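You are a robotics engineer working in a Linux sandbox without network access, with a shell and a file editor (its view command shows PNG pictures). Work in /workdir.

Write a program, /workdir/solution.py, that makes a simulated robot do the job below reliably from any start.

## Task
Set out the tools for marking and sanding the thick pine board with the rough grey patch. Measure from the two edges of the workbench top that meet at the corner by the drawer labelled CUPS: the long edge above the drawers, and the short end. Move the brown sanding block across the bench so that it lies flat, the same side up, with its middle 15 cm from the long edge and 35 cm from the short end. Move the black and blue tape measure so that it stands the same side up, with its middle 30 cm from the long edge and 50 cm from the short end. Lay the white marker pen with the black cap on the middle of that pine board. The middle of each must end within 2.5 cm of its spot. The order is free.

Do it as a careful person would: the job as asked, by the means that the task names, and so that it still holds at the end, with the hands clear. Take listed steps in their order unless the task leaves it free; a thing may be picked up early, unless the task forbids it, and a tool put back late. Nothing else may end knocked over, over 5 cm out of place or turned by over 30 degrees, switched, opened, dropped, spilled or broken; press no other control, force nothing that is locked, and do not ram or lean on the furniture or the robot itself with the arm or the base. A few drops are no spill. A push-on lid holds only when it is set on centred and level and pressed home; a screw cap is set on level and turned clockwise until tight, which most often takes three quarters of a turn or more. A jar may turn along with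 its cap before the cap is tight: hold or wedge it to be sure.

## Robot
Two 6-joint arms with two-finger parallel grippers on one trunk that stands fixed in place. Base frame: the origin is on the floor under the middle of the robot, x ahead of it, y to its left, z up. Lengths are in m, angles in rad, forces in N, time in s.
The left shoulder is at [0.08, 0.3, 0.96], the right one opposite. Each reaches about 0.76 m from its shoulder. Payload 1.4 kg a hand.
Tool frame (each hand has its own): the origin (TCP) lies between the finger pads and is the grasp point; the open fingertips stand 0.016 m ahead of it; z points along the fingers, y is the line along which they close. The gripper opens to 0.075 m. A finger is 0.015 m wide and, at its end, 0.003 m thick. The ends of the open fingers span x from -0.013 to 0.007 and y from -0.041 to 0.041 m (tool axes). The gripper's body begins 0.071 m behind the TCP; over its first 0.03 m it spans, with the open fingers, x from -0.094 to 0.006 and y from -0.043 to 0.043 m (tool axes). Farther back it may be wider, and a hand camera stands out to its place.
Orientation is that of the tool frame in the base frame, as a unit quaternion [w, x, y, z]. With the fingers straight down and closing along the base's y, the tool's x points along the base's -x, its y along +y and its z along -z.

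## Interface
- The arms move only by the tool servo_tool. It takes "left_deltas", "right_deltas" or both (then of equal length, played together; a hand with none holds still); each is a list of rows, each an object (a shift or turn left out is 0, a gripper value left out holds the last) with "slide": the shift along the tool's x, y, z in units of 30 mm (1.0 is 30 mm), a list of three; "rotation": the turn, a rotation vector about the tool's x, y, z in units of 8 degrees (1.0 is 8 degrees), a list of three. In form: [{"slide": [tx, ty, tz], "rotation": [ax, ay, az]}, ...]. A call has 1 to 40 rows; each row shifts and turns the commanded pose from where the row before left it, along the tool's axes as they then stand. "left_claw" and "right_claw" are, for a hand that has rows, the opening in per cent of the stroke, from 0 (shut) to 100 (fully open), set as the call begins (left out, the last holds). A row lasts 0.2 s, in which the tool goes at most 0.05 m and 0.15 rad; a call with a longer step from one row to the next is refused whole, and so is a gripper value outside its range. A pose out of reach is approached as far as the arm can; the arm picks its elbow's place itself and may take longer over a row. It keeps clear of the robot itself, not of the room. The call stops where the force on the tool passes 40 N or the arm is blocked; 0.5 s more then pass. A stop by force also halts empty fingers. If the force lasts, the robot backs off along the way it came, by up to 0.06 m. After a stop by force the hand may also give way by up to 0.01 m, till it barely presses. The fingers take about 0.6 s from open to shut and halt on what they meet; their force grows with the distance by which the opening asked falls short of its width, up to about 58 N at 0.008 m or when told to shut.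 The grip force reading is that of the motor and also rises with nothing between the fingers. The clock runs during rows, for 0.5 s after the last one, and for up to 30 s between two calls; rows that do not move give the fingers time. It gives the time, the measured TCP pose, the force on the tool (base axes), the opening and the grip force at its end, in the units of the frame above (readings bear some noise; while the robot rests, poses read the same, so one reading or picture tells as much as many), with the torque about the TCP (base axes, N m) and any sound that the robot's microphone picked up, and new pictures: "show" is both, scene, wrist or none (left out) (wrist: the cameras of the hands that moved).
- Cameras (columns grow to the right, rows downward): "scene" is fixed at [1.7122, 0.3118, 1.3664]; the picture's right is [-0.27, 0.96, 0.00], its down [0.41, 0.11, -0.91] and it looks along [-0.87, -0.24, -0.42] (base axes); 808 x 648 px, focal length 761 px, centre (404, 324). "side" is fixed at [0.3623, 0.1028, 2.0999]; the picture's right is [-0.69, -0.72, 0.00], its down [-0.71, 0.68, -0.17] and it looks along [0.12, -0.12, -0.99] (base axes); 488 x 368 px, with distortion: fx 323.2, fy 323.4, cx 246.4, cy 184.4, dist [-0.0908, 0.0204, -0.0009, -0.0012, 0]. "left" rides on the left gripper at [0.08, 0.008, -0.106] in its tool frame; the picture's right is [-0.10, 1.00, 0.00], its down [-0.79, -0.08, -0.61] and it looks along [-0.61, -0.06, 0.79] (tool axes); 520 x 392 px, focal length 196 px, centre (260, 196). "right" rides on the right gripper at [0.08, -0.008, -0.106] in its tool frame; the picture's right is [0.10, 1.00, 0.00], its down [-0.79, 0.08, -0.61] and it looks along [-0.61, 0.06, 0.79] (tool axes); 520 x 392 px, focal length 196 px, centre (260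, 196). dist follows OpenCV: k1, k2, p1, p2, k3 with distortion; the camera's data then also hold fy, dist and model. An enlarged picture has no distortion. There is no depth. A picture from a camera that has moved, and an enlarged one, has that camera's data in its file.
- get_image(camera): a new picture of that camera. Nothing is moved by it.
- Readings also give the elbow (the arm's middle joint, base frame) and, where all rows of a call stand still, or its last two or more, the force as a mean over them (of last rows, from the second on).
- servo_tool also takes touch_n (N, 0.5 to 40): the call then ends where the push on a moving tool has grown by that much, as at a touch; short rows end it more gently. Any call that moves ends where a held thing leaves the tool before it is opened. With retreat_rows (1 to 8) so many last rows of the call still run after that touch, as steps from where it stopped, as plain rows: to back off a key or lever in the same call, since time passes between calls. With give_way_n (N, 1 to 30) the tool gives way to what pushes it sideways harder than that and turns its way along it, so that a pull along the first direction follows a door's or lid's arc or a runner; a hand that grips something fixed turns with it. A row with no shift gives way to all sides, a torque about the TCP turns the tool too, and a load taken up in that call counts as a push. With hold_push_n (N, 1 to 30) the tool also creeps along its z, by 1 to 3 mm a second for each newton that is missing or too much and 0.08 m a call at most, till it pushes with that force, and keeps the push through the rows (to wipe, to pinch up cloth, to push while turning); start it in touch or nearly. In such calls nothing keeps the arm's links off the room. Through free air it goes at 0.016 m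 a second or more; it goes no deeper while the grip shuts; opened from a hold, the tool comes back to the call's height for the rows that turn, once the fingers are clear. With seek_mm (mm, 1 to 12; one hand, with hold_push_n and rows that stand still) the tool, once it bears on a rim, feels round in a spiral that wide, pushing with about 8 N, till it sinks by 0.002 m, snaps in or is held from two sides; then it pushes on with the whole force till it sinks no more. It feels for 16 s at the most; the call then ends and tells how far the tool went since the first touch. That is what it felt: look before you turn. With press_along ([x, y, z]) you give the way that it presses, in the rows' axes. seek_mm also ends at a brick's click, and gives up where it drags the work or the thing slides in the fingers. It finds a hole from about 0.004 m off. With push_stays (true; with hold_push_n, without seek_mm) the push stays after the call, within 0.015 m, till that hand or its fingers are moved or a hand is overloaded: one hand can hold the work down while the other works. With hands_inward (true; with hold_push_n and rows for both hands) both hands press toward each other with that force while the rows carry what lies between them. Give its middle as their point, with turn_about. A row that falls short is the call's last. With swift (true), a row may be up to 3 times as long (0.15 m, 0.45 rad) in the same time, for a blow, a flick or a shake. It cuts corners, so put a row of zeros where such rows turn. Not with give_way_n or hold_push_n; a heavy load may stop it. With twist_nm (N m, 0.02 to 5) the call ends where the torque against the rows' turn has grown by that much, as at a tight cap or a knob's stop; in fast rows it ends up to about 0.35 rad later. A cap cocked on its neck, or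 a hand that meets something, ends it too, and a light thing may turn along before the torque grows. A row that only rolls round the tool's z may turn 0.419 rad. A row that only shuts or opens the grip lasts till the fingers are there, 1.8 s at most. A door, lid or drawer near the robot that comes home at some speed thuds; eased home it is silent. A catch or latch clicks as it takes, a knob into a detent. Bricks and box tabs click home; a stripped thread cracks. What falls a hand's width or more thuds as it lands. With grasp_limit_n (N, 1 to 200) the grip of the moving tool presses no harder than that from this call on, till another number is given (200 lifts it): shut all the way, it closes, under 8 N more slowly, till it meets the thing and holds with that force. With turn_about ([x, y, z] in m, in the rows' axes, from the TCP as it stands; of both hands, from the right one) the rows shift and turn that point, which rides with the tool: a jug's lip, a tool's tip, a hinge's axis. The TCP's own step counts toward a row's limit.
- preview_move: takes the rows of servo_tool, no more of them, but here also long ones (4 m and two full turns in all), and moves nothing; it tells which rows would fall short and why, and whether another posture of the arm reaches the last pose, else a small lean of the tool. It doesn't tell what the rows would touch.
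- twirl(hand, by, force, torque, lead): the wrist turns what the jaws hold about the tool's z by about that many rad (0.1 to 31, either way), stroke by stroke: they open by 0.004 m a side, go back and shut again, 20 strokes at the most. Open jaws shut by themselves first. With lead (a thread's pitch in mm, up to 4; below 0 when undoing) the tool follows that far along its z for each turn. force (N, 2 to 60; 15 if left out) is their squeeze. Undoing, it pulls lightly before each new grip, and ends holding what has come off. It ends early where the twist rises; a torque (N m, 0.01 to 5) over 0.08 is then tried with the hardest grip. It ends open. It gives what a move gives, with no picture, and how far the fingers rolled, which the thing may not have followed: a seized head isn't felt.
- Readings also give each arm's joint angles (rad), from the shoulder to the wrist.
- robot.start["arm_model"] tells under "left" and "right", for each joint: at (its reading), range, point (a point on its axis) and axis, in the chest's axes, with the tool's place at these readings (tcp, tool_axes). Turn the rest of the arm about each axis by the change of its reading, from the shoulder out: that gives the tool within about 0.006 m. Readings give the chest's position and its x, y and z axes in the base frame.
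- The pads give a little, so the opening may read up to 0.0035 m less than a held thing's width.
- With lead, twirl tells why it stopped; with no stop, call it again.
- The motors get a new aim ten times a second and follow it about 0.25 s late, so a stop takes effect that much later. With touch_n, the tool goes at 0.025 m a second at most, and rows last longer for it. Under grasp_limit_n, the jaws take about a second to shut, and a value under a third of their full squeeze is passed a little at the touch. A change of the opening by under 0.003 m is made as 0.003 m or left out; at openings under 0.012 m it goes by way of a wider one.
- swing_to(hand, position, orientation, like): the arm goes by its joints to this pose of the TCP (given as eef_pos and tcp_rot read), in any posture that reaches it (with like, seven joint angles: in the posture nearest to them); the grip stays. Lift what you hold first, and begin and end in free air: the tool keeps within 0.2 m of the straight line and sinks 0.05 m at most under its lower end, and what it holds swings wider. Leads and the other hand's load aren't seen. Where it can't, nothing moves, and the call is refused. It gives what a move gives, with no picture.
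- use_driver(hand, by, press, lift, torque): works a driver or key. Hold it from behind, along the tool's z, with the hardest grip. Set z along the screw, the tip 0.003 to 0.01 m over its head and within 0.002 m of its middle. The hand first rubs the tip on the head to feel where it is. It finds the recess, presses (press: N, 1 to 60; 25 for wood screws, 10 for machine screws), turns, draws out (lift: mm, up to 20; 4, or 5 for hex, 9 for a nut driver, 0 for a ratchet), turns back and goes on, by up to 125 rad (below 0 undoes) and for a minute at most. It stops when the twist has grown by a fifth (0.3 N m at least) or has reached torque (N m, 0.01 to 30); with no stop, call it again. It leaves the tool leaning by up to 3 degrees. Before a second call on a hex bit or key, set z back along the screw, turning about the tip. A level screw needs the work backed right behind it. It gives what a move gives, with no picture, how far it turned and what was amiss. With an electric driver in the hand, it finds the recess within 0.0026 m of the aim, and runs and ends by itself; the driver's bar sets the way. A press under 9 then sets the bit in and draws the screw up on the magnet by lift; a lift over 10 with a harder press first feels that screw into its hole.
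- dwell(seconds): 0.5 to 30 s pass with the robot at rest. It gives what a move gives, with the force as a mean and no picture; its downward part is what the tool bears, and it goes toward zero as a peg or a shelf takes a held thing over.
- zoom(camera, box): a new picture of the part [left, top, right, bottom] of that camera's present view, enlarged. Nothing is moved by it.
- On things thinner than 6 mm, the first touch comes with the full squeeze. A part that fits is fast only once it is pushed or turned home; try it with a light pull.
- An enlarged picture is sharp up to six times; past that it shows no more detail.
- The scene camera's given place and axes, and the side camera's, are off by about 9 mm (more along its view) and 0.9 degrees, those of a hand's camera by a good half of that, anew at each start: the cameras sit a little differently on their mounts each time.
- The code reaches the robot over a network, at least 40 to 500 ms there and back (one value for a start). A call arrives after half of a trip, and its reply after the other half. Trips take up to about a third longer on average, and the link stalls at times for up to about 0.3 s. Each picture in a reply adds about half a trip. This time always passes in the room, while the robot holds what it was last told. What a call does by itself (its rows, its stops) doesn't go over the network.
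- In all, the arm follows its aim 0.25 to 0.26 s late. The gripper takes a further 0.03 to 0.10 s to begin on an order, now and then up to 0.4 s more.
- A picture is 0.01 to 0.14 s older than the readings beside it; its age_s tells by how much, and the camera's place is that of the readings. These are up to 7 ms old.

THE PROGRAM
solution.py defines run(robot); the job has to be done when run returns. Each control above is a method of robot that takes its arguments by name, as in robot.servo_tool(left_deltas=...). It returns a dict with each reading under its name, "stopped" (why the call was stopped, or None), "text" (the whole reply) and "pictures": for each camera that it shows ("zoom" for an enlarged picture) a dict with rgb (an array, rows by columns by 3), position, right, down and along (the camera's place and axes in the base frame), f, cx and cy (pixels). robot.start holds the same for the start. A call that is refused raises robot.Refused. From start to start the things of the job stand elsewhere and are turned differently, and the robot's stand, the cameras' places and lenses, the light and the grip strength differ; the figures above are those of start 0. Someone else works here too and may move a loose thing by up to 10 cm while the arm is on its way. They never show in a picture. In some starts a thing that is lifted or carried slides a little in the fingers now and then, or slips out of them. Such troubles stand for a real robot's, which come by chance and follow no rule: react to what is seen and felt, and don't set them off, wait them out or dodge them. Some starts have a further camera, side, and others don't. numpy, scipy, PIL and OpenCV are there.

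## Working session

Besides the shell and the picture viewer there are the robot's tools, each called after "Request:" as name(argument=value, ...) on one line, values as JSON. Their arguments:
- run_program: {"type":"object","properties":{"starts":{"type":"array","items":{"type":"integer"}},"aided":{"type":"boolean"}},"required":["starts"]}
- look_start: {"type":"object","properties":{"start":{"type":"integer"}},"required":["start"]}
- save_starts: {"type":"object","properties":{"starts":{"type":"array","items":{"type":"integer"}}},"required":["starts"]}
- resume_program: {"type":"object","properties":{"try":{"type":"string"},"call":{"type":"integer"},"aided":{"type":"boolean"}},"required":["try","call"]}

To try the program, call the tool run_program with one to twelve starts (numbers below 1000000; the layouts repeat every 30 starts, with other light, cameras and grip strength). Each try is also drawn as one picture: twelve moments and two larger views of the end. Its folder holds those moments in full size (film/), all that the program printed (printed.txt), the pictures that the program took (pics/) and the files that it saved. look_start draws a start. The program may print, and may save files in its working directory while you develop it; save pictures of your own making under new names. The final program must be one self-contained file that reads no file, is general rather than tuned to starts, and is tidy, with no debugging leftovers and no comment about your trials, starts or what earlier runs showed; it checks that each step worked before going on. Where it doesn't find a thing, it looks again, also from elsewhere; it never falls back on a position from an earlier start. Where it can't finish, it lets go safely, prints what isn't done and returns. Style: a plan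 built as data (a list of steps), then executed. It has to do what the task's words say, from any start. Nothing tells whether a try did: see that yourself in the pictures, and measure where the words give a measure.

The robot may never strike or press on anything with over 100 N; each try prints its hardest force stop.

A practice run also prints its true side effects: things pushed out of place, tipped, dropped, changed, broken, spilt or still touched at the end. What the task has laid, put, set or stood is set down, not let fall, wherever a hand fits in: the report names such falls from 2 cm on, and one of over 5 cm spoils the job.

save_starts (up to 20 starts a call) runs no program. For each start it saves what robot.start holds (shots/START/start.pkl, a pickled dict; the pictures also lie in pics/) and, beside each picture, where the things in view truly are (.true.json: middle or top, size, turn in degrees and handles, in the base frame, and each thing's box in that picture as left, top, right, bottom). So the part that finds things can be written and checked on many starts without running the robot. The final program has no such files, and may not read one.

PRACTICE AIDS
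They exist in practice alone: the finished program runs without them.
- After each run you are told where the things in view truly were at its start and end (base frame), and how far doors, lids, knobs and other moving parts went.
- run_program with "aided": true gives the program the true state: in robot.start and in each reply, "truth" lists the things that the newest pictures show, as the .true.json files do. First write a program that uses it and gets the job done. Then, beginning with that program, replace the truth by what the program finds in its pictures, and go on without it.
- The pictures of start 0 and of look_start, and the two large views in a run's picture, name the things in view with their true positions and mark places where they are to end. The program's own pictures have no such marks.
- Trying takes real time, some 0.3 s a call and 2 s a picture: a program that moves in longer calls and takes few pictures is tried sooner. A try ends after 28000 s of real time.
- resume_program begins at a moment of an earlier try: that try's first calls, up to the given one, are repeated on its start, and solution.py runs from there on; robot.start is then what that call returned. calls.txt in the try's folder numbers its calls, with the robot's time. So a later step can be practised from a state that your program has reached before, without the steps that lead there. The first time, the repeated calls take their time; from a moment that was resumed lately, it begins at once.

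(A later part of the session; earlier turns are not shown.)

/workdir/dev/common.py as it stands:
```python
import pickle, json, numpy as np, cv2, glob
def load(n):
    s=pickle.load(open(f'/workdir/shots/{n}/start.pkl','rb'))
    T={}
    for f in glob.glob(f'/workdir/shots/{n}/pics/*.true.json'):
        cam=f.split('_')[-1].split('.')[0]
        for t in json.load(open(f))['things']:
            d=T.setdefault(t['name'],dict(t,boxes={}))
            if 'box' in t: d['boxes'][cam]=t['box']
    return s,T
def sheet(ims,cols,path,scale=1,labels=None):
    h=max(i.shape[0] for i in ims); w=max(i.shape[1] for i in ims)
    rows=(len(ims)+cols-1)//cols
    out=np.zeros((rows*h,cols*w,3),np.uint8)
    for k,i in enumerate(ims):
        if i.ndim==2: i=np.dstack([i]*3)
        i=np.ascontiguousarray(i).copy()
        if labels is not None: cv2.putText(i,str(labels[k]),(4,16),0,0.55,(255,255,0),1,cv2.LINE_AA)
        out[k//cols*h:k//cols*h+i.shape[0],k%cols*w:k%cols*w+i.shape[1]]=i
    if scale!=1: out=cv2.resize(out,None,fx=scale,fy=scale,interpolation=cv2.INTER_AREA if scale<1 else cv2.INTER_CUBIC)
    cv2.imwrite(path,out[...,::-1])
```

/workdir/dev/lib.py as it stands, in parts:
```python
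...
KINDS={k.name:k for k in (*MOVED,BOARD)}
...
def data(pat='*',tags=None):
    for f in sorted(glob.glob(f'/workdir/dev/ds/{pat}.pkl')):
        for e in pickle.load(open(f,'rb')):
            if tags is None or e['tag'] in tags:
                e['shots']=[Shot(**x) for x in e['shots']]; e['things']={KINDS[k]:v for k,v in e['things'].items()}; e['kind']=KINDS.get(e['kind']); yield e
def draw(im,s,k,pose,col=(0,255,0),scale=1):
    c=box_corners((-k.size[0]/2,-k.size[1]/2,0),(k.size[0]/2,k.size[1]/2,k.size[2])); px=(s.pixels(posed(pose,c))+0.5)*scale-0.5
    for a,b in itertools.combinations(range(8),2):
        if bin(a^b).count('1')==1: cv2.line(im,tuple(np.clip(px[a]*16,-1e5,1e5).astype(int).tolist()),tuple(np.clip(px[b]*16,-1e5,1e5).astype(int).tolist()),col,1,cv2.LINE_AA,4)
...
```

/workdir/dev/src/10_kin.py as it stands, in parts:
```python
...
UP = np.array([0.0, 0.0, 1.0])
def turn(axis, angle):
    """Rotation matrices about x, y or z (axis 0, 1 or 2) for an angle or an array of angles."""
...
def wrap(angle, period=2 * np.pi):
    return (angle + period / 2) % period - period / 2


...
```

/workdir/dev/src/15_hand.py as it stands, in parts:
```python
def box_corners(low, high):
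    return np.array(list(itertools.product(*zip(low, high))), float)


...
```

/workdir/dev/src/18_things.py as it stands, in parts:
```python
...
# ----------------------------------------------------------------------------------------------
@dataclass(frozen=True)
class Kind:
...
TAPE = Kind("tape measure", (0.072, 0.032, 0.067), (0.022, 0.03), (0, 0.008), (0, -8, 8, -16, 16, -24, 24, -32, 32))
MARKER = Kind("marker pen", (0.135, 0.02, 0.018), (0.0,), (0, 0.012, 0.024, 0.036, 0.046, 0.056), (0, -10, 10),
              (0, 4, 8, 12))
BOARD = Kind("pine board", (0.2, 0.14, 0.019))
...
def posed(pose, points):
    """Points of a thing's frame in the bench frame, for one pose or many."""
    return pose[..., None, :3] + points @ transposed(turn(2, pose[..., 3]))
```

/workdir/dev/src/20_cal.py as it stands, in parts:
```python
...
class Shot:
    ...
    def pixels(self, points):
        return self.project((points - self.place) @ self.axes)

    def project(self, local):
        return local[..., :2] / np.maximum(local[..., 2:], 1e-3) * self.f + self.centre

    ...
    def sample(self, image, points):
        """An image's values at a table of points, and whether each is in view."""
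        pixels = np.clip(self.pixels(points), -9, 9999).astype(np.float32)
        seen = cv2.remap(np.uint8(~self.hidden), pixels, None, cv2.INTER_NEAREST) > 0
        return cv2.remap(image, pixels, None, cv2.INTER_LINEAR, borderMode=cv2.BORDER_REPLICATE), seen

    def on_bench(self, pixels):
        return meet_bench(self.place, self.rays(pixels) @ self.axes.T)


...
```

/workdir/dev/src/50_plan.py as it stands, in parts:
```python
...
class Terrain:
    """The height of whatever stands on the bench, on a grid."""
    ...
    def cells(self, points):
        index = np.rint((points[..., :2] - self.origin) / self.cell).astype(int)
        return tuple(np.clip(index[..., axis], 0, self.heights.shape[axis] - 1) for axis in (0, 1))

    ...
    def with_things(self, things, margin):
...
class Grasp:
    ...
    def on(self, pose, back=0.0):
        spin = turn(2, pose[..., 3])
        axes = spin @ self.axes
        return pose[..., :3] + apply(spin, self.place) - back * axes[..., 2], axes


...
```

View /workdir/view/a.png

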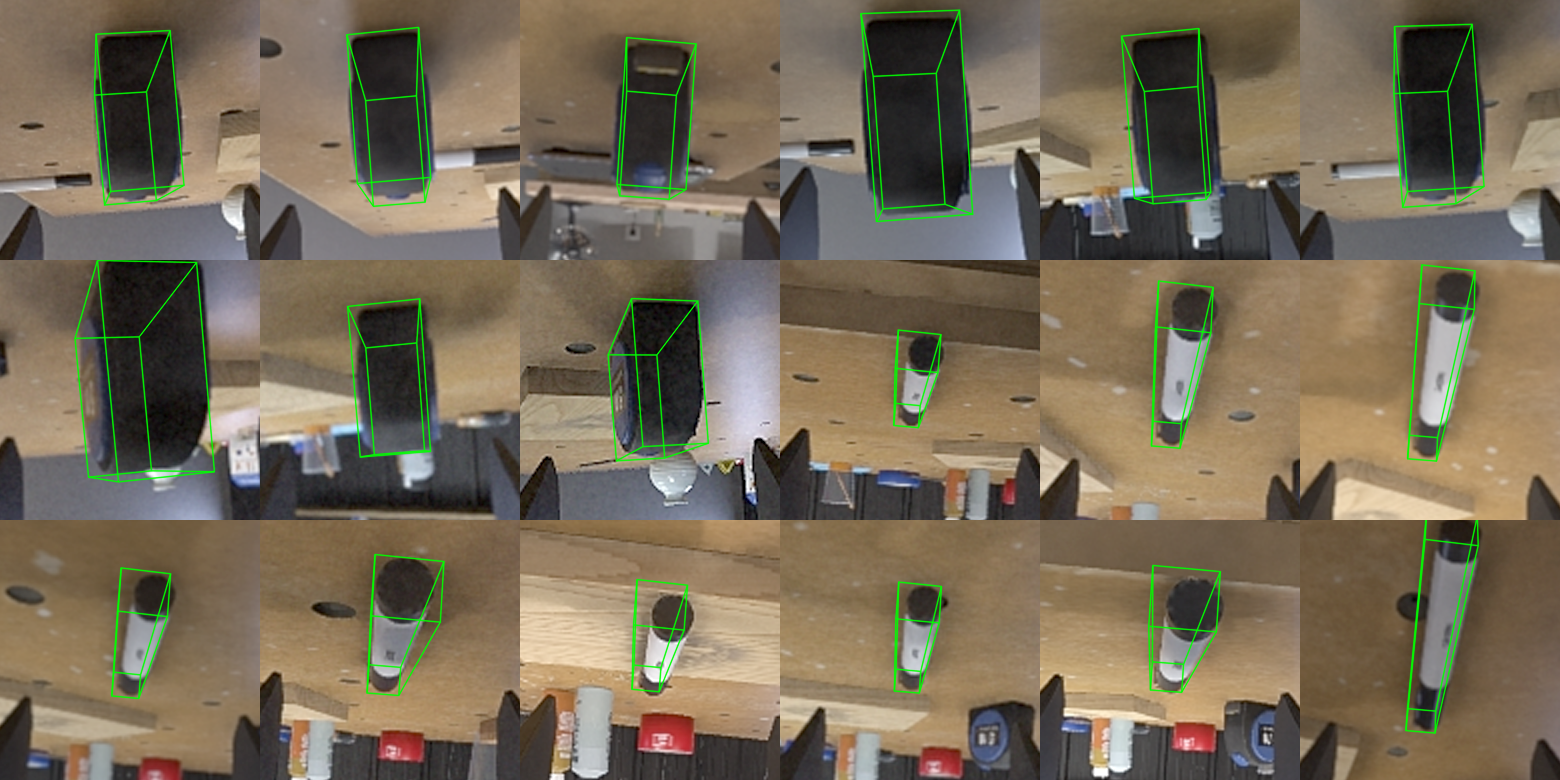

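```bash
cd /workdir/dev; cat > v6.py <<'E'
from lib import *
def hull(s,pts):
    o=np.zeros(s.hidden.shape,np.uint8)
    cv2.fillConvexPoly(o,cv2.convexHull(np.int32(np.clip(s.pixels(pts),-2000,2000).round())),1); return o>0
def bx(k,g,a=None,b=None):
    a=-k.size[0]/2 if a is None else a; b=k.size[0]/2 if b is None else b
    return box_corners((a-g,-k.size[1]/2-g,max(-g,0)),(b+g,k.size[1]/2+g,k.size[2]+g))
def onbench(s,c):
    px=np.stack(np.meshgrid(np.arange(520),np.arange(392)),-1); P=s.on_bench(px)-c
    return (P[...,0]>0)&(P[...,0]<0.75)&(P[...,1]<0)&(P[...,1]>-1.4)&~s.hidden
def blur(a,sg):
    h,w=a.shape[:2]; b=cv2.resize(a,(w//8,h//8),interpolation=cv2.INTER_AREA); return cv2.resize(cv2.GaussianBlur(b,(0,0),sg/8),(w,h))
def feats(s,bare,sg=30):
    c=np.log(cv2.GaussianBlur(s.rgb.astype(np.float32),(0,0),0.7)+6)
    l=c.mean(-1); hp=l-cv2.GaussianBlur(l,(0,0),1.5); tex=np.log(cv2.medianBlur(cv2.GaussianBlur(np.abs(hp),(0,0),1.0),5)+0.004)
    r,b=c[...,0]-c[...,1],c[...,1]-c[...,2]
    f=np.dstack([l,(r+b)/2,r-0.6*b,tex])
    wood=(f[...,1]>0.2)&bare
    m=np.median(f[wood],0); f=f-m
    w=(wood&(np.abs(f[...,1])<0.08)&(f[...,3]<0.6)).astype(np.float32)
    bg=blur(f*w[...,None],sg)/(blur(w,sg)[...,None]+0.02)
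    return f-bg,m
if __name__=='__main__':
  np.set_printoptions(precision=3)
  R={};W=[]; rng=np.random.default_rng(0)
  for e in data():
    if e['tag']=='carry': continue
    for s in e['shots']:
        T=e['things']; ob=onbench(s,e['corner']); big={k:hull(s,posed(p,bx(k,0.004))) for k,p in T.items()}
        for k,p in T.items():
            if ((p[:3]-s.place)@s.axes)[2]<0.08: big[k][:]=False
        anyb=np.any(list(big.values()),0)
        sv=e['tag']=='survey'
        f,m=feats(s,ob&(sv|~anyb)); W.append(m)
        def add(n,mask):
            i=np.flatnonzero(mask)
            if len(i)>20: R.setdefault((n,sv),[]).append(f.reshape(-1,4)[rng.choice(i,150)])
        for k in ([e['kind']] if e['kind'] else T):
            oth=np.any([big[a] for a in T if a!=k and not (a==BOARD and k==MARKER)],0); ok=ob&~oth; p=T[k]
            if k==MARKER:
                add('white',hull(s,posed(p,bx(k,-0.005,-0.055,0.015)))&ok&(~hull(s,posed(p,bx(k,0,-0.0675,-0.058))))); add('cap',hull(s,posed(p,bx(k,-0.005,0.025)))&ok&~hull(s,posed(p,bx(k,0,-0.06,0.02))))
            else: add(k.name[:4],hull(s,posed(p,bx(k,-0.004 if k!=TAPE else -0.008)))&ok)
            add('wood',hull(s,posed(p,bx(k,0.035)))&~anyb&ob)
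  print('wood',np.percentile(W,[1,50,99],axis=0).T)
  R={k:np.vstack(v) for k,v in R.items()}; pickle.dump(R,open('R.pkl','wb'))
  for k,v in sorted(R.items()):
    q=np.percentile(v,[5,16,50,84,95],axis=0); print(k,len(v),'med',q[2],'sd',(q[3]-q[1])/2,'5%',q[0],'95%',q[4])
  ims=[]
  cols={'wood':(90,90,90),'sand':(255,60,0),'pine':(255,255,0),'tape':(0,80,255),'cap':(0,255,255),'white':(255,255,255)}
  for sv in (True,False):
    for (i,j,lo,hi) in ((0,1,(-2,-0.6),(1.3,0.15)),(2,3,(-0.2,-0.7),(0.2,2.8)),(1,2,(-0.6,-0.2),(0.15,0.2))):
      im=np.zeros((400,500,3),np.uint8)
      pts=[(R[n,sv][rng.choice(len(R[n,sv]),2500)],c) for n,c in cols.items()]
      for t in range(2500):
        for v,c in pts:
          x=int((v[t,i]-lo[0])/(hi[0]-lo[0])*499); y=int(399-(v[t,j]-lo[1])/(hi[1]-lo[1])*399)
          if 0<=x<500 and 0<=y<400: im[y,x]=c
      ims.append(im)
  sheet(ims,3,'../view/a.png')
E
time python v6.py
```

```text
wood [[ 4.085  4.466  4.927]
 [ 0.26   0.303  0.358]
 [-0.033  0.006  0.049]
 [-4.718 -4.297 -3.879]]
('cap', False) 5100 med [-0.792 -0.283  0.085  1.989] sd [0.225 0.09  0.037 0.546] 5% [-1.122 -0.369  0.032  0.874] 95% [-0.269 -0.093  0.167  2.587]
('cap', True) 19800 med [-0.811 -0.315  0.059  2.023] sd [0.213 0.091 0.035 0.387] 5% [-1.115 -0.395 -0.002  1.336] 95% [-0.275 -0.121  0.114  2.548]
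('pine', True) 27900 med [ 0.368 -0.143 -0.002  0.43 ] sd [0.112 0.024 0.018 0.749] 5% [-0.021 -0.169 -0.032 -0.26 ] 95% [ 0.498 -0.077  0.028  1.803]
('sand', False) 9600 med [ 0.031 -0.046  0.061  1.173] sd [0.249 0.05  0.02  0.354] 5% [-0.43  -0.106  0.028  0.536] 95% [0.362 0.054 0.099 1.71 ]
('sand', True) 23250 med [ 0.145 -0.038  0.051  0.88 ] sd [0.184 0.033 0.02  0.395] 5% [-0.469 -0.077  0.016  0.28 ] 95% [0.289 0.04  0.091 1.549]
('tape', False) 6150 med [-1.3   -0.244  0.051  0.731] sd [0.249 0.047 0.048 0.383] 5% [-1.648 -0.335 -0.044  0.201] 95% [-0.661 -0.155  0.14   1.776]
('tape', True) 20700 med [-0.456 -0.349  0.057  1.32 ] sd [0.346 0.128 0.052 0.723] 5% [-1.245 -0.613 -0.008  0.237] 95% [-0.068 -0.21   0.162  2.386]
('white', False) 6150 med [ 0.448 -0.35   0.021  1.265] sd [0.218 0.024 0.016 0.929] 5% [-0.069 -0.37  -0.003 -0.404] 95% [ 0.715 -0.23   0.054  2.088]
('white', True) 18600 med [ 0.555 -0.321  0.011  1.601] sd [0.184 0.039 0.017 0.327] 5% [ 0.038 -0.361 -0.014  0.913] 95% [ 0.723 -0.209  0.045  2.049]
('wood', False) 21900 med [ 0.024 -0.012  0.006  0.006] sd [0.149 0.086 0.037 0.3  ] 5% [-0.218 -0.291 -0.025 -0.392] 95% [0.461 0.033 0.102 1.17 ]
('wood', True) 119550 med [0.    0.    0.    0.012] sd [0.097 0.033 0.018 0.279] 5% [-0.248 -0.136 -0.026 -0.349] 95% [0.17  0.035 0.059 0.966]Traceback (most recent call last):
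  File "/workdir/dev/v6.py", line 53, in <module>
    pts=[(R[n,sv][rng.choice(len(R[n,sv]),2500)],c) for n,c in cols.items()]
          ~^^^^^^
KeyError: ('pine', False)

real	0m19.606s
user	0m18.294s
sys	0m1.483s
```

View /workdir/view/a.png

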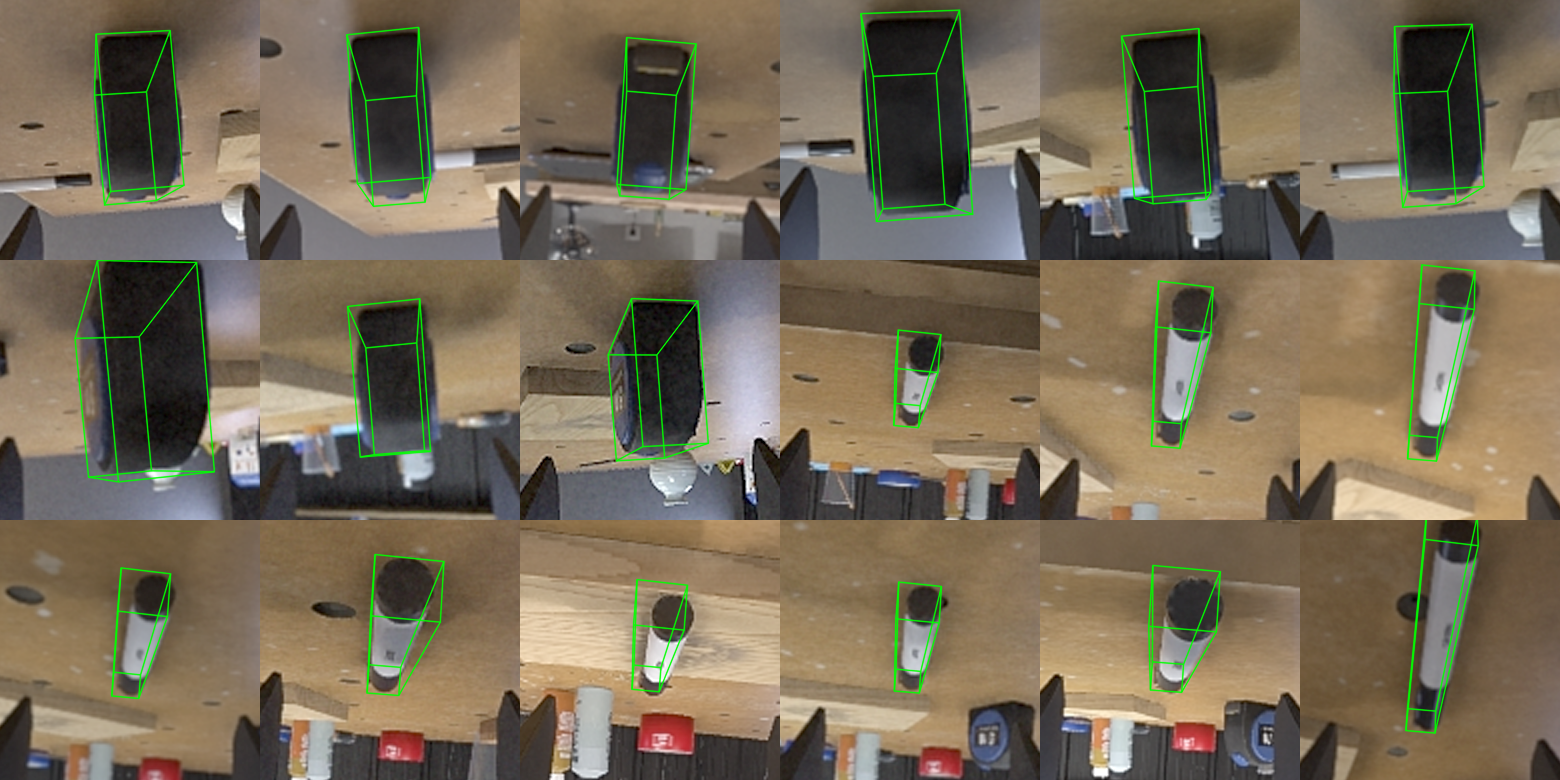

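```bash
cd /workdir/dev; sed -i 's/for n,c in cols.items()\]/for n,c in cols.items() if (n,sv) in R]/' v6.py; python v6.py >/dev/null
```

```text
(no output)
```

View /workdir/view/a.png

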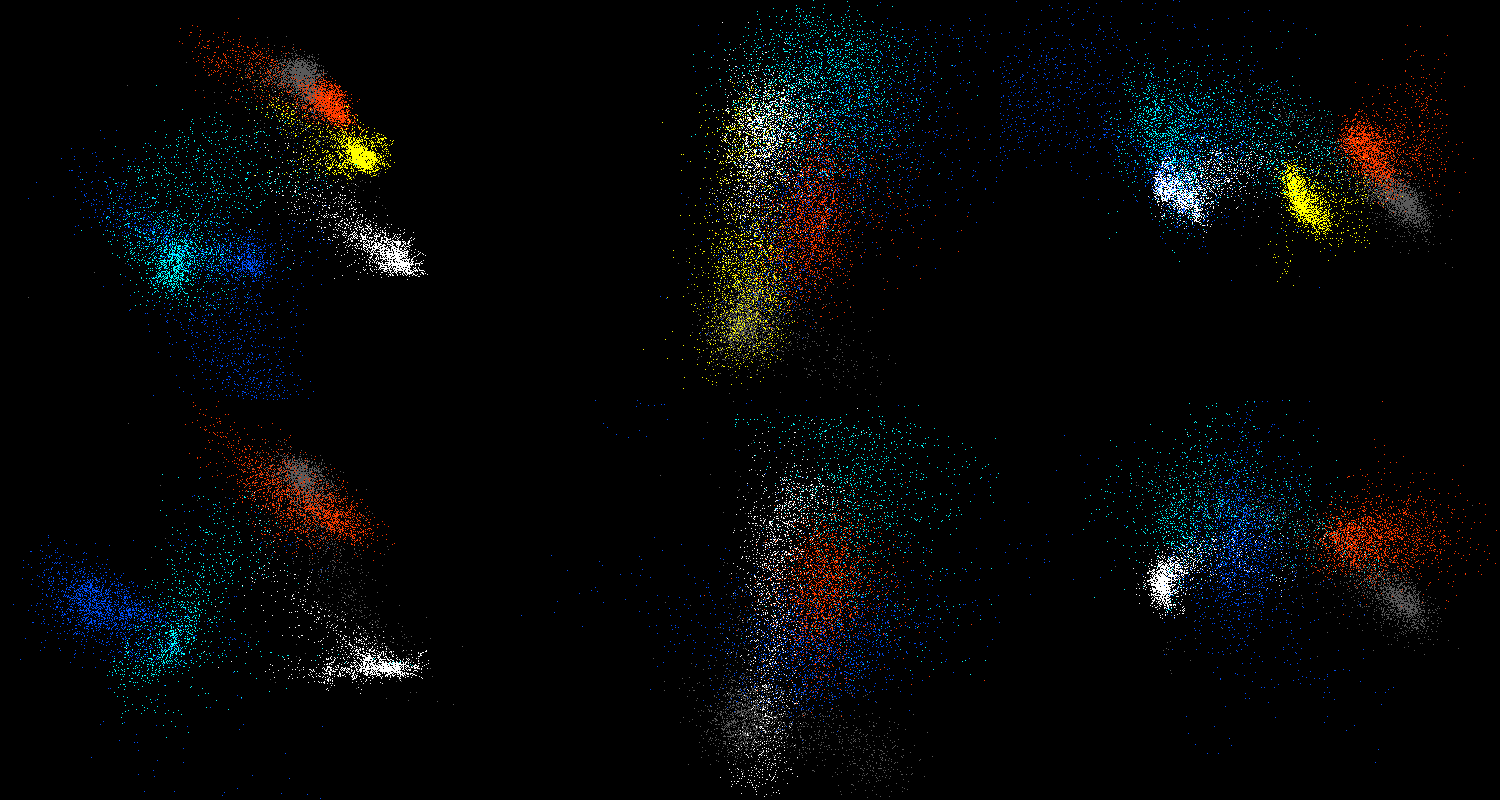

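```bash
cd /workdir/dev; python - <<'E'
import pickle,numpy as np
np.set_printoptions(precision=3,suppress=True)
R=pickle.load(open('R.pkl','rb'))
for k,v in sorted(R.items()):
    v=v.copy(); b=(v[:,1]*2-v[:,2])/1.6; r=v[:,1]*2-b; v[:,2]=r-0.3*b
    for nm,u in ((k,v),)+((('sheen',v[(v[:,1]<-0.1)&(v[:,3]<0.8)]),) if k[0]=='wood' else ()):
        q=np.percentile(u,[10,50,90],axis=0); print(nm,len(u),q[1],(q[2]-q[0])/2.56)
E
cat > v7.py <<'E'
from lib import *
def edges(shots):
    cell=0.002
    xs=np.arange(-0.3,0.7,cell); ys=np.arange(-0.7,0.7,cell)
    b=np.mean([s.place for s in shots],0); xs=xs+b[0]-0.15; ys=ys+b[1]+0.1
    P=np.stack(np.meshgrid(xs,ys,[0.0],indexing='ij'),-1)[:,:,0]
    prof=[0,0]
    for s in shots:
        c=np.log(s.rgb.astype(np.float32)+6); sat=np.clip((c[...,0]-c[...,2])/0.5,0,1)
        v,ok=s.sample(sat,P); d=np.linalg.norm(P-s.place,axis=-1); w=np.minimum(s.place[2]/d**2,4)
        v=np.where(ok,v,np.nan)
        for ax,sg in ((0,1),(1,-1)):
            step=lambda n: np.nan_to_num(sg*(np.roll(v,-n,ax)-np.roll(v,n,ax)))
            prof[ax]=prof[ax]+(w*step(2)*np.clip(step(8),0,1)).sum(1-ax)
    out=[]
    for p,g in zip(prof,(xs,ys)):
        p=ndimage.gaussian_filter1d(p,1); p[:10]=p[-10:]=0; i=p.argmax(); q=p.copy(); q[max(i-6,0):i+7]=0
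        out+=[g[i]+cell*0.5*(p[i-1]-p[i+1])/(p[i-1]-2*p[i]+p[i+1]),q.max()/p[i],g[q.argmax()]-g[i]]
    return np.array(out)
np.set_printoptions(precision=3)
for e in data(tags=['survey']):
    o=edges(e['shots']); o[[0,3]]-=e['corner']; print(e['run'],o)
E
python v7.py
```

```text
('cap', False) 5100 [-0.792 -0.283 -0.025  1.989] [0.255 0.087 0.044 0.553]
('cap', True) 19800 [-0.811 -0.315 -0.062  2.023] [0.239 0.086 0.042 0.379]
('pine', True) 27900 [ 0.368 -0.143 -0.054  0.43 ] [0.124 0.024 0.013 0.704]
('sand', False) 9600 [ 0.031 -0.046  0.032  1.173] [0.249 0.05  0.027 0.354]
('sand', True) 23250 [ 0.145 -0.038  0.024  0.88 ] [0.217 0.036 0.021 0.396]
('tape', False) 6150 [-1.3   -0.244 -0.051  0.731] [0.271 0.051 0.046 0.403]
('tape', True) 20700 [-0.456 -0.349 -0.099  1.32 ] [0.353 0.126 0.047 0.704]
('white', False) 6150 [ 0.448 -0.35  -0.115  1.265] [0.221 0.032 0.024 0.859]
('white', True) 18600 [ 0.555 -0.321 -0.115  1.601] [0.197 0.043 0.025 0.339]
('wood', False) 21900 [ 0.024 -0.012 -0.002  0.006] [0.176 0.097 0.016 0.369]
sheen 4026 [ 0.302 -0.214 -0.012 -0.22 ] [0.213 0.087 0.025 0.293]
('wood', True) 119550 [ 0.     0.    -0.001  0.012] [0.109 0.041 0.011 0.324]
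sheen 7035 [ 0.232 -0.152  0.002 -0.289] [0.167 0.044 0.019 0.36 ]
008_start28 [ 0.001  0.318 -0.068 -0.195  0.329 -0.644]
008_start28 [ 0.001  0.297 -0.066 -0.195  0.385 -0.65 ]
008_start28 [ 0.002  0.345 -0.066 -0.195  0.233  0.014]
008_start4 [ 0.002  0.14   0.288 -0.003  0.849 -0.2  ]
008_start4 [ 0.002  0.143  0.288 -0.003  0.814 -0.2  ]
009_start121 [ 0.002  0.14   0.29  -0.202  0.471  0.198]
009_start121 [ 0.002  0.14   0.288 -0.201  0.438  0.198]
009_start121 [ 0.002  0.142  0.29  -0.201  0.477  0.2  ]
009_start125 [ 0.002  0.182 -0.032 -0.199  0.522 -0.544]
009_start125 [ 0.002  0.166 -0.034 -0.198  0.562 -0.508]
009_start125 [ 0.002  0.165 -0.034 -0.198  0.326  0.196]
009_start129 [ 0.002  0.242  0.29  -0.003  0.414 -0.206]
009_start129 [ 0.002  0.246  0.29  -0.002  0.433 -0.204]
009_start129 [ 0.002  0.24   0.29  -0.002  0.441 -0.204]
009_start130 [ 0.001  0.227 -0.038 -0.201  0.45   0.198]
009_start130 [ 0.001  0.232 -0.04  -0.201  0.41   0.198]
009_start130 [ 0.001  0.217 -0.038 -0.201  0.422  0.2  ]
009_start131 [ 0.002  0.22   0.29  -0.2    0.908 -0.324]
009_start131 [ 0.002  0.199  0.292 -0.2    0.352  0.2  ]
009_start135 [ 0.002  0.157 -0.034 -0.205  0.948  0.2  ]
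009_start135 [ 0.002  0.182 -0.038 -0.204  0.81   0.2  ]
009_start135 [ 0.002  0.183 -0.042 -0.204  0.986  0.2  ]
009_start136 [ 0.002  0.158  0.29  -0.003  0.673 -0.202]
009_start136 [ 0.002  0.149  0.29  -0.002  0.731 -0.202]
009_start140 [ 0.002  0.163  0.286 -0.2    0.614 -0.464]
009_start140 [ 0.002  0.146  0.286 -0.2    0.69  -0.396]
009_start140 [ 0.002  0.149  0.288 -0.2    0.507  0.198]
009_start142 [ 0.001  0.206 -0.04  -0.197  0.47  -0.54 ]
009_start142 [ 0.001  0.203 -0.04  -0.197  0.249  0.014]
009_start145 [ 0.002  0.103  0.288 -0.199  0.829 -0.404]
009_start145 [ 0.001  0.106  0.288 -0.198  0.301  0.014]
```

```bash
cd /workdir/dev; cat > src/40_see.py <<'E'


# ----------------------------------------------------------------------------------------------
# Seeing the bench and what is on it.
# ----------------------------------------------------------------------------------------------
# How each surface looks beside the bare wood around it: the mean and the spread of the logarithms
# of its brightness, saturation, redness and grain.
LOOKS = {"wood": ((0.0, 0.0, 0.0, 0.0), (0.2, 0.05, 0.013, 0.4)),
         "sheen": ((0.28, -0.18, -0.005, -0.2), (0.2, 0.08, 0.022, 0.4)),
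         "cork": ((0.05, -0.04, 0.028, 1.0), (0.28, 0.05, 0.022, 0.4)),
         "pine": ((0.35, -0.14, -0.054, 0.5), (0.17, 0.035, 0.015, 0.8)),
         "white": ((0.5, -0.33, -0.115, 1.3), (0.25, 0.05, 0.027, 0.8)),
         "dark": ((-0.85, -0.31, -0.065, 1.4), (0.4, 0.11, 0.05, 0.75)),
         "other": ((0.0, -0.2, -0.05, 1.2), (0.9, 0.4, 0.2, 1.0))}
BENCH_DEPTH = 0.8
WORK_AREA = ((-0.03, 0.58), (-1.2, 0.0))  # from the corner; the arms reach no farther
LEAST_MATCH = 0.3


def grid(xs, ys, z=0.0):
    return np.stack(np.meshgrid(xs, ys, [z], indexing="ij"), -1)[:, :, 0]


def sharpness(shot, points):
    """How finely a picture resolves the bench at some points."""
    return shot.place[2] / np.sum((points - shot.place)**2, -1)


def outline(shot, points):
    """The pixels that a convex body covers."""
    mask = np.zeros(shot.hidden.shape, np.uint8)
    local = (points - shot.place) @ shot.axes
    if local[:, 2].min() > 0.02:
        cv2.fillConvexPoly(mask, cv2.convexHull(np.int32(16 * shot.project(local))), 1, shift=4)
    return mask


def cover(shot, things, grow=2):
    """The pixels that some things cover."""
    mask = np.zeros(shot.hidden.shape, np.uint8)
    for kind, pose in things.items():
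        mask |= outline(shot, posed(pose, kind.body))
    return cv2.dilate(mask, np.ones((2 * grow + 1,) * 2)) > 0


def find_corner(shots):
    """Where the long edge and the short end of the top meet, or None."""
    cell, middle = 0.002, np.mean([shot.place for shot in shots], 0)
    lines = middle[0] + np.arange(-0.4, 0.5, cell), middle[1] + np.arange(0.9, -0.6, -cell)
    points = grid(*lines)
    wood, weights, steps = 0.0, 1e-9, [0.0, 0.0]
    for shot in shots:
        colour = np.log(shot.rgb.astype(np.float32) + 6)
        warm, seen = shot.sample(np.clip(2 * (colour[..., 0] - colour[..., 2]), 0, 1), points)
        weight = seen * np.minimum(sharpness(shot, points), 4)
        wood, weights = wood + weight * warm, weights + weight
        warm[~seen] = np.nan
        for axis in (0, 1):
            steps[axis] += (weight * np.nan_to_num(np.roll(warm, -2, axis) - np.roll(warm, 2, axis))).sum(1 - axis)
    corner = []
    for axis, line in enumerate(lines):
        share = wood.sum(1 - axis) / weights.sum(1 - axis)
        rough = np.cumsum(share - 0.45 * np.percentile(share, 80)).argmin()
        step = ndimage.gaussian_filter1d(steps[axis], 1)
        edge = np.where(np.abs(np.arange(len(line)) - rough) < 0.05 / cell, step, 0).argmax()
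        if not 10 < edge < len(line) - 10 or step[edge] < 0.15 * weights.sum(1 - axis)[edge]:
            return None
        corner.append(np.average(line[edge - 2:edge + 3], weights=np.maximum(step[edge - 2:edge + 3], 0)))
    return np.array(corner)


def spread_out(image, sigma):
    height, width = image.shape[:2]
    small = cv2.resize(image, (width // 8, height // 8), interpolation=cv2.INTER_AREA)
    return cv2.resize(cv2.GaussianBlur(small, (0, 0), sigma / 8), (width, height))


class View:
    """A registered shot, with the chance of each look in each pixel that shows the bench."""

    def __init__(self, shot, corner, things):
        self.shot = shot
        rows, columns = shot.hidden.shape
        spots = shot.on_bench(grid(np.arange(rows), np.arange(columns))[..., 1::-1]) - corner
        self.on_bench = ((spots[..., 0] > 0) & (spots[..., 0] < BENCH_DEPTH) & (spots[..., 1] < 0)
                         & (spots[..., 1] > -2) & ~shot.hidden)
        red, green, blue = np.moveaxis(np.log(cv2.GaussianBlur(shot.rgb.astype(np.float32), (0, 0), 0.7) + 6), -1, 0)
        light = (red + green + blue) / 3
        grain = cv2.GaussianBlur(np.abs(light - cv2.GaussianBlur(light, (0, 0), 1.5)), (0, 0), 1.0)
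        traits = np.dstack([light, (red - blue) / 2, red - green - 0.3 * (green - blue),
                            np.log(cv2.medianBlur(grain, 5) + 0.004)])
        wood = self.on_bench & (traits[..., 1] > 0.2) & ~cover(shot, things)
        if wood.sum() < 500:
            self.on_bench[:] = False
        else:
            traits -= np.median(traits[wood], 0)
        plain = np.float32(wood & (np.abs(traits[..., 1]) < 0.08) & (traits[..., 3] < 0.6))
        traits -= spread_out(traits * plain[..., None], 30) / (spread_out(plain, 30)[..., None] + 0.02)
        odds = {look: (1 + np.sum(((traits - np.float32(mean)) / np.float32(spread))**2, -1) / 8)**-6
                / np.float32(np.prod(spread)) for look, (mean, spread) in LOOKS.items()}
        total = sum(odds.values())
        self.chance = {look: odd / total * self.on_bench for look, odd in odds.items()}
        self.bare = self.chance["wood"] + self.chance["sheen"]

    def likeness(self, look):
        """From 1 where a pixel has the look to -1 where it shows what a thing would lie on."""
        return self.chance[look] - self.bare - (self.chance["pine"] if look != "pine" else 0)


def search(kind, views, corner, floor):
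    """The pose in the work area at which the views together look most like a thing, and the match."""
    cell = floor.cell
    points = grid(*(corner[axis] + np.arange(*WORK_AREA[axis], cell) for axis in (0, 1)))
    points[..., 2] = floor.heights[floor.cells(points)] + kind.seen_at
    maps, weights = {look: 0.0 for look, _ in kind.parts}, 0.02
    for view in views:
        weight = view.shot.sample(np.float32(view.on_bench), points)[0] * sharpness(view.shot, points)**2
        weight *= view.shot.sample(view.bare, points)[1]
        weights = weights + weight
        for look in maps:
            maps[look] = maps[look] + weight * view.shot.sample(view.chance[look], points)[0]
    maps = {look: np.float32(total / weights) for look, total in maps.items()}
    half = int((np.hypot(*kind.size[:2]) / 2 + 0.03) / cell)
    offsets = grid(*[np.arange(-half, half + 1) * cell] * 2)

    def within(local, body, margin):
        low, high = body.min(0)[:2] - margin, body.max(0)[:2] + margin
        return np.prod(np.clip(np.minimum(local - low, high - local) / cell + 0.5, 0, 1), -1)

    def mean(image, mask):
        return cv2.filter2D(image, -1, np.float32(mask / mask.sum()), borderType=cv2.BORDER_CONSTANT)

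    yaws = np.radians(np.arange(0, 180 * len(kind.parts), 10))
    scores = []
    for yaw in yaws:
        local = (offsets @ turn(2, yaw))[..., :2]
        ring = within(local, kind.body, 0.028) - within(local, kind.body, 0.01)
        inside = np.prod([np.abs(mean(maps[look], within(local, body, 0))) for look, body in kind.parts], 0)
        scores.append(inside**(1 / len(kind.parts)) - 1.5 * mean(sum(maps.values()), ring))
    best, i, j = np.unravel_index(np.argmax(scores), np.shape(scores))
    global DEBUG; DEBUG=np.max(scores,0),points
    return np.r_[points[i, j] - kind.seen_at * UP, yaws[best]], scores[best][i, j]


def refine(kind, pose, views, others, trust=0.0):
    """Shift a pose until the thing's outlines fit the views. Gives it and how well it fits, up to 1.

    With `trust`, the pose is drawn toward where it began.
    """
    layers = []
    for view in views:
        usable = view.on_bench & ~cover(view.shot, {k: p for k, p in others.items() if k != BOARD})
        layers += [(view.shot, view.likeness(look) * usable, np.float32(usable), body) for look, body in kind.parts
                   if np.any(usable & cover(view.shot, {kind: pose}))]

    def sums(trial, which):
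        masks = [outline(layer[0], posed(trial, layer[3])) for layer in layers]
        return sum(cv2.mean(layer[which], mask)[0] * cv2.countNonZero(mask) for layer, mask in zip(layers, masks))

    area = sums(pose, 2)
    if area < 100:
        return pose, np.nan
    scale = np.array([1.0, 1.0, 0.0, 2.5 / kind.size[0]])

    def merit(shift):
        return sums(pose + shift * scale, 1) / area - trust * np.sum((shift / 0.01)**2)

    shift = np.zeros(4)
    best = merit(shift)
    moves = np.array([[1, 0, 0, 0], [0, 1, 0, 0], [0, 0, 0, 1]]) @ np.eye(4)
    moves[:2, :2] = turn(2, pose[3])[:2, :2].T
    moves = np.vstack([moves, moves[1] + moves[2], moves[1] - moves[2]])
    for step in (0.004, 0.002, 0.001, 0.0005):
        for _ in range(8):
            before = best
            for move in np.vstack([moves, -moves]):
                trial = merit(shift + step * move)
                if trial > best:
                    best, shift = trial, shift + step * move
            if best == before:
                break
    pose = pose + shift * scale
    return pose, sums(pose, 1) / max(sums(pose, 2), area / 2)
E
python - <<'E'
import re
p='/workdir/dev/src/18_things.py'
s=open(p).read()
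s=s[:s.index('@dataclass(frozen=True)')]+'''@dataclass(frozen=True, eq=False)
class Kind:
    name: str
    size: tuple
    parts: tuple              # the look and the corners of each convex part
    seen_at: float            # the height at which it is searched for
    tip_heights: tuple = ()   # where the fingertips may take it, above its foot; the best first
    grip_offsets: tuple = ()  # how far before its middle they may take it
    twists: tuple = (0,)      # degrees by which the closing fingers may turn it
    tilts: tuple = (0,)       # degrees by which its far end may stand up as it is set down

    @property
    def body(self):
        return np.vstack([corners for _, corners in self.parts])

    def footprint(self, step=0.01):
        along, across = (np.linspace(-side / 2, side / 2, int(side / step) + 2) for side in self.size[:2])
        return np.array(list(itertools.product(along, across, [0.0])))


def slab(length, width, height):
    return box_corners((-length / 2, -width / 2, 0), (length / 2, width / 2, height))


def rod(start, end, radius):
    angles = np.arange(12) * np.pi / 6
    return np.array([(x, radius * np.cos(a), radius * (1 + np.sin(a))) for x in (start, end) for a in angles])


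BLOCK = Kind("sanding block", (0.11, 0.062, 0.03), (("cork", slab(0.11, 0.062, 0.03)),), 0.028,
             tip_heights=(0.006, 0.012, 0.017), grip_offsets=(0, 0.012, 0.024, 0.036))
TAPE = Kind("tape measure", (0.072, 0.032, 0.067),
            (("dark", np.vstack([slab(0.07, 0.028, 0.03), rod(-0.016, 0.016, 0.0335)[:, [1, 0, 2]]])),), 0.04,
            tip_heights=(0.022, 0.03), grip_offsets=(0, 0.008), twists=(0, -8, 8, -16, 16, -24, 24, -32, 32))
MARKER = Kind("marker pen", (0.135, 0.02, 0.018),
              (("white", rod(-0.058, 0.02, 0.0085)), ("dark", rod(0.02, 0.0675, 0.009))), 0.01,
              tip_heights=(0.0,), grip_offsets=(0, 0.012, 0.024, 0.036, 0.046, 0.056), twists=(0, -10, 10),
              tilts=(0, 4, 8, 12))
BOARD = Kind("pine board", (0.2, 0.14, 0.019), (("pine", slab(0.2, 0.14, 0.019)),), 0.019)
'''+s[s.index('MOVED = '):]
open(p,'w').write(s)
E
cat > e1.py <<'E'
from lib import *
def err(k,p,t):
    d=turn(2,t[3]).T@(p[:3]-t[:3])*1000; return np.r_[d,np.degrees(wrap(p[3]-t[3],np.pi))]
if __name__=='__main__':
  E={k:[] for k in KINDS.values()}; C=[]
  for e in data(sys.argv[1] if len(sys.argv)>1 else '*',['survey']):
    t0=time.process_time(); c=find_corner(e['shots']); C.append((c-e['corner'])*1000)
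    views=[View(s,c,{}) for s in e['shots']]; T={}; t1=time.process_time()
    for k in (BOARD,TAPE,BLOCK,MARKER):
        floor=Terrain(c+[-0.3,-1.5],np.zeros((240,360),np.float32)).with_things({BOARD:T[BOARD]} if k==MARKER else {},0)
        p0,m=search(k,views,c,floor); import lib; sc,P=lib.DEBUG
        far=np.linalg.norm(P[...,:2]-e['things'][k][:2],axis=-1)>k.size[0]*0.7
        p,f=refine(k,p0,views,T); T[k]=p; d=err(k,p,e['things'][k]); E[k].append(np.r_[d,m,sc[far].max(),f])
        if np.abs(d).max()>6: print(e['run'],e['i'],k.name,d,err(k,p0,e['things'][k]),'%.2f %.2f'%(m,f))
  print('time',t1-t0,time.process_time()-t1)
  np.set_printoptions(precision=2)
  print('corner',np.mean(C,0),np.abs(C).max(0))
  for k,v in E.items(): v=np.array(v); print(k.name,'mean',v.mean(0),'\n   sd',v.std(0),'\n   min',v.min(0),'\n   max',v.max(0))
E
time python e1.py
```

```text
009_start121 148 tape measure [-3.  -1.3 -0.   6.9] [  4.3  -1.2  -0.  -15. ] 0.59 0.70
009_start125 79 sanding block [-0.3  2.   0.  -7.4] [-10.    1.7   0.  -10. ] 0.53 0.61
009_start125 207 tape measure [-1.6  1.2 -0.  -6.9] [-8.2  3.  -0.  21. ] 0.63 0.67
009_start136 20 sanding block [-19.2  14.5   0.   82.2] [-38.7  13.    0.  -90. ] 0.46 0.32
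time 0.855024475999997 0.9875703659999999
corner [ 1.85 -2.25] [3.31 3.67]
tape measure mean [-1.24  1.14 -0.   -0.19  0.62  0.39  0.69] 
   sd [1.58 1.29 0.   3.04 0.04 0.03 0.02] 
   min [-3.26 -1.38 -0.   -6.85  0.53  0.34  0.64] 
   max [ 2.27  3.33 -0.    6.88  0.71  0.45  0.73]
sanding block mean [0.45 2.6  0.   2.16 0.63 0.25 0.66] 
   sd [ 3.87  2.51  0.   14.76  0.1   0.05  0.16] 
   min [-19.21  -1.37   0.    -7.4    0.46   0.19   0.31] 
   max [ 3.28 14.5   0.   82.19  0.81  0.41  0.89]
marker pen mean [ 0.76  3.85  0.03 -0.35  0.83  0.14  0.79] 
   sd [1.53 0.48 0.18 0.57 0.03 0.06 0.04] 
   min [-2.93  2.74 -0.   -1.59  0.77  0.07  0.7 ] 
   max [3.88 4.81 1.   1.12 0.87 0.27 0.85]
pine board mean [-0.31 -0.2  -0.   -0.21  0.86  0.12  0.77] 
   sd [2.46 3.81 0.   0.5  0.07 0.04 0.08] 
   min [-4.38 -5.9  -0.   -1.45  0.66  0.08  0.53] 
   max [ 3.6   5.79 -0.    0.57  0.95  0.22  0.88]
real	0m56.898s
user	0m56.809s
sys	0m0.628s
```

```bash
cd /workdir/dev; cat > v8.py <<'E'
from lib import *
ims=[]
def g(a,lo,hi): return np.uint8(np.clip((a-lo)/(hi-lo),0,1)*255)
for pat in sys.argv[1:]:
    pat,i=pat.split(':')
    e=[e for e in data('*'+pat,['survey']) if e['i']==int(i)][0]; p=e['things'][BLOCK]; rows=[[],[]]
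    for s in e['shots']:
        v=View(s,e['corner'],{}); c=s.pixels(p[:3]).astype(int)
        if not(0<c[0]<520 and 0<c[1]<392): c=np.array([5,5])
        L=g(v.likeness('cork'),-1,1); L=np.dstack([L]*3)
        for r,im in zip(rows,(s.rgb,L)):
            im=cv2.resize(im,None,fx=2,fy=2,interpolation=cv2.INTER_CUBIC)
            if r is rows[1]: draw(im,s,BLOCK,p,scale=2)
            im=np.pad(im,((100,100),(100,100),(0,0))); r.append(im[2*c[1]:2*c[1]+200,2*c[0]:2*c[0]+200])
    ims+=rows[0]+rows[1]
sheet(ims,8,'../view/a.png')
E
python v8.py 136:20 125:79
cat > v9.py <<'E'
from lib import *
A=[0,0];W=[0,0]
for e in data(tags=['survey']):
    c=e['corner']
    for ax,P in enumerate((grid(c[0]+np.arange(-0.012,0.0161,0.002),c[1]-np.arange(0.02,1.0,0.005)),grid(c[0]+np.arange(0.01,0.3,0.005),c[1]-np.arange(-0.012,0.0161,0.002)))):
        for s in e['shots']:
            v,ok=s.sample(s.rgb.astype(np.float32),P); w=(ok*sharpness(s,P)**3)[...,None]; A[ax]=A[ax]+(v*w).sum(1-ax); W[ax]=W[ax]+w.sum(1-ax)
for ax in (0,1): print((A[ax]/W[ax]).T.round())
E
python v9.py
```

```text
[[ 69.  69.  69.  70.  70.  68.  73. 105. 112. 106. 102. 102. 102. 103. 103.]
 [ 65.  65.  65.  66.  65.  62.  65.  92.  95.  87.  81.  80.  80.  81.  81.]
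 [ 62.  62.  62.  62.  61.  58.  56.  77.  75.  64.  58.  56.  56.  57.  57.]]
[[117. 117. 117. 117. 117. 118. 122. 127. 126. 120. 115. 112. 110. 108. 106.]
 [119. 118. 118. 118. 118. 118. 118. 116. 110. 102.  94.  91.  89.  88.  87.]
 [120. 120. 120. 120. 119. 118. 114. 103.  90.  79.  71.  67.  66.  65.  65.]]
```

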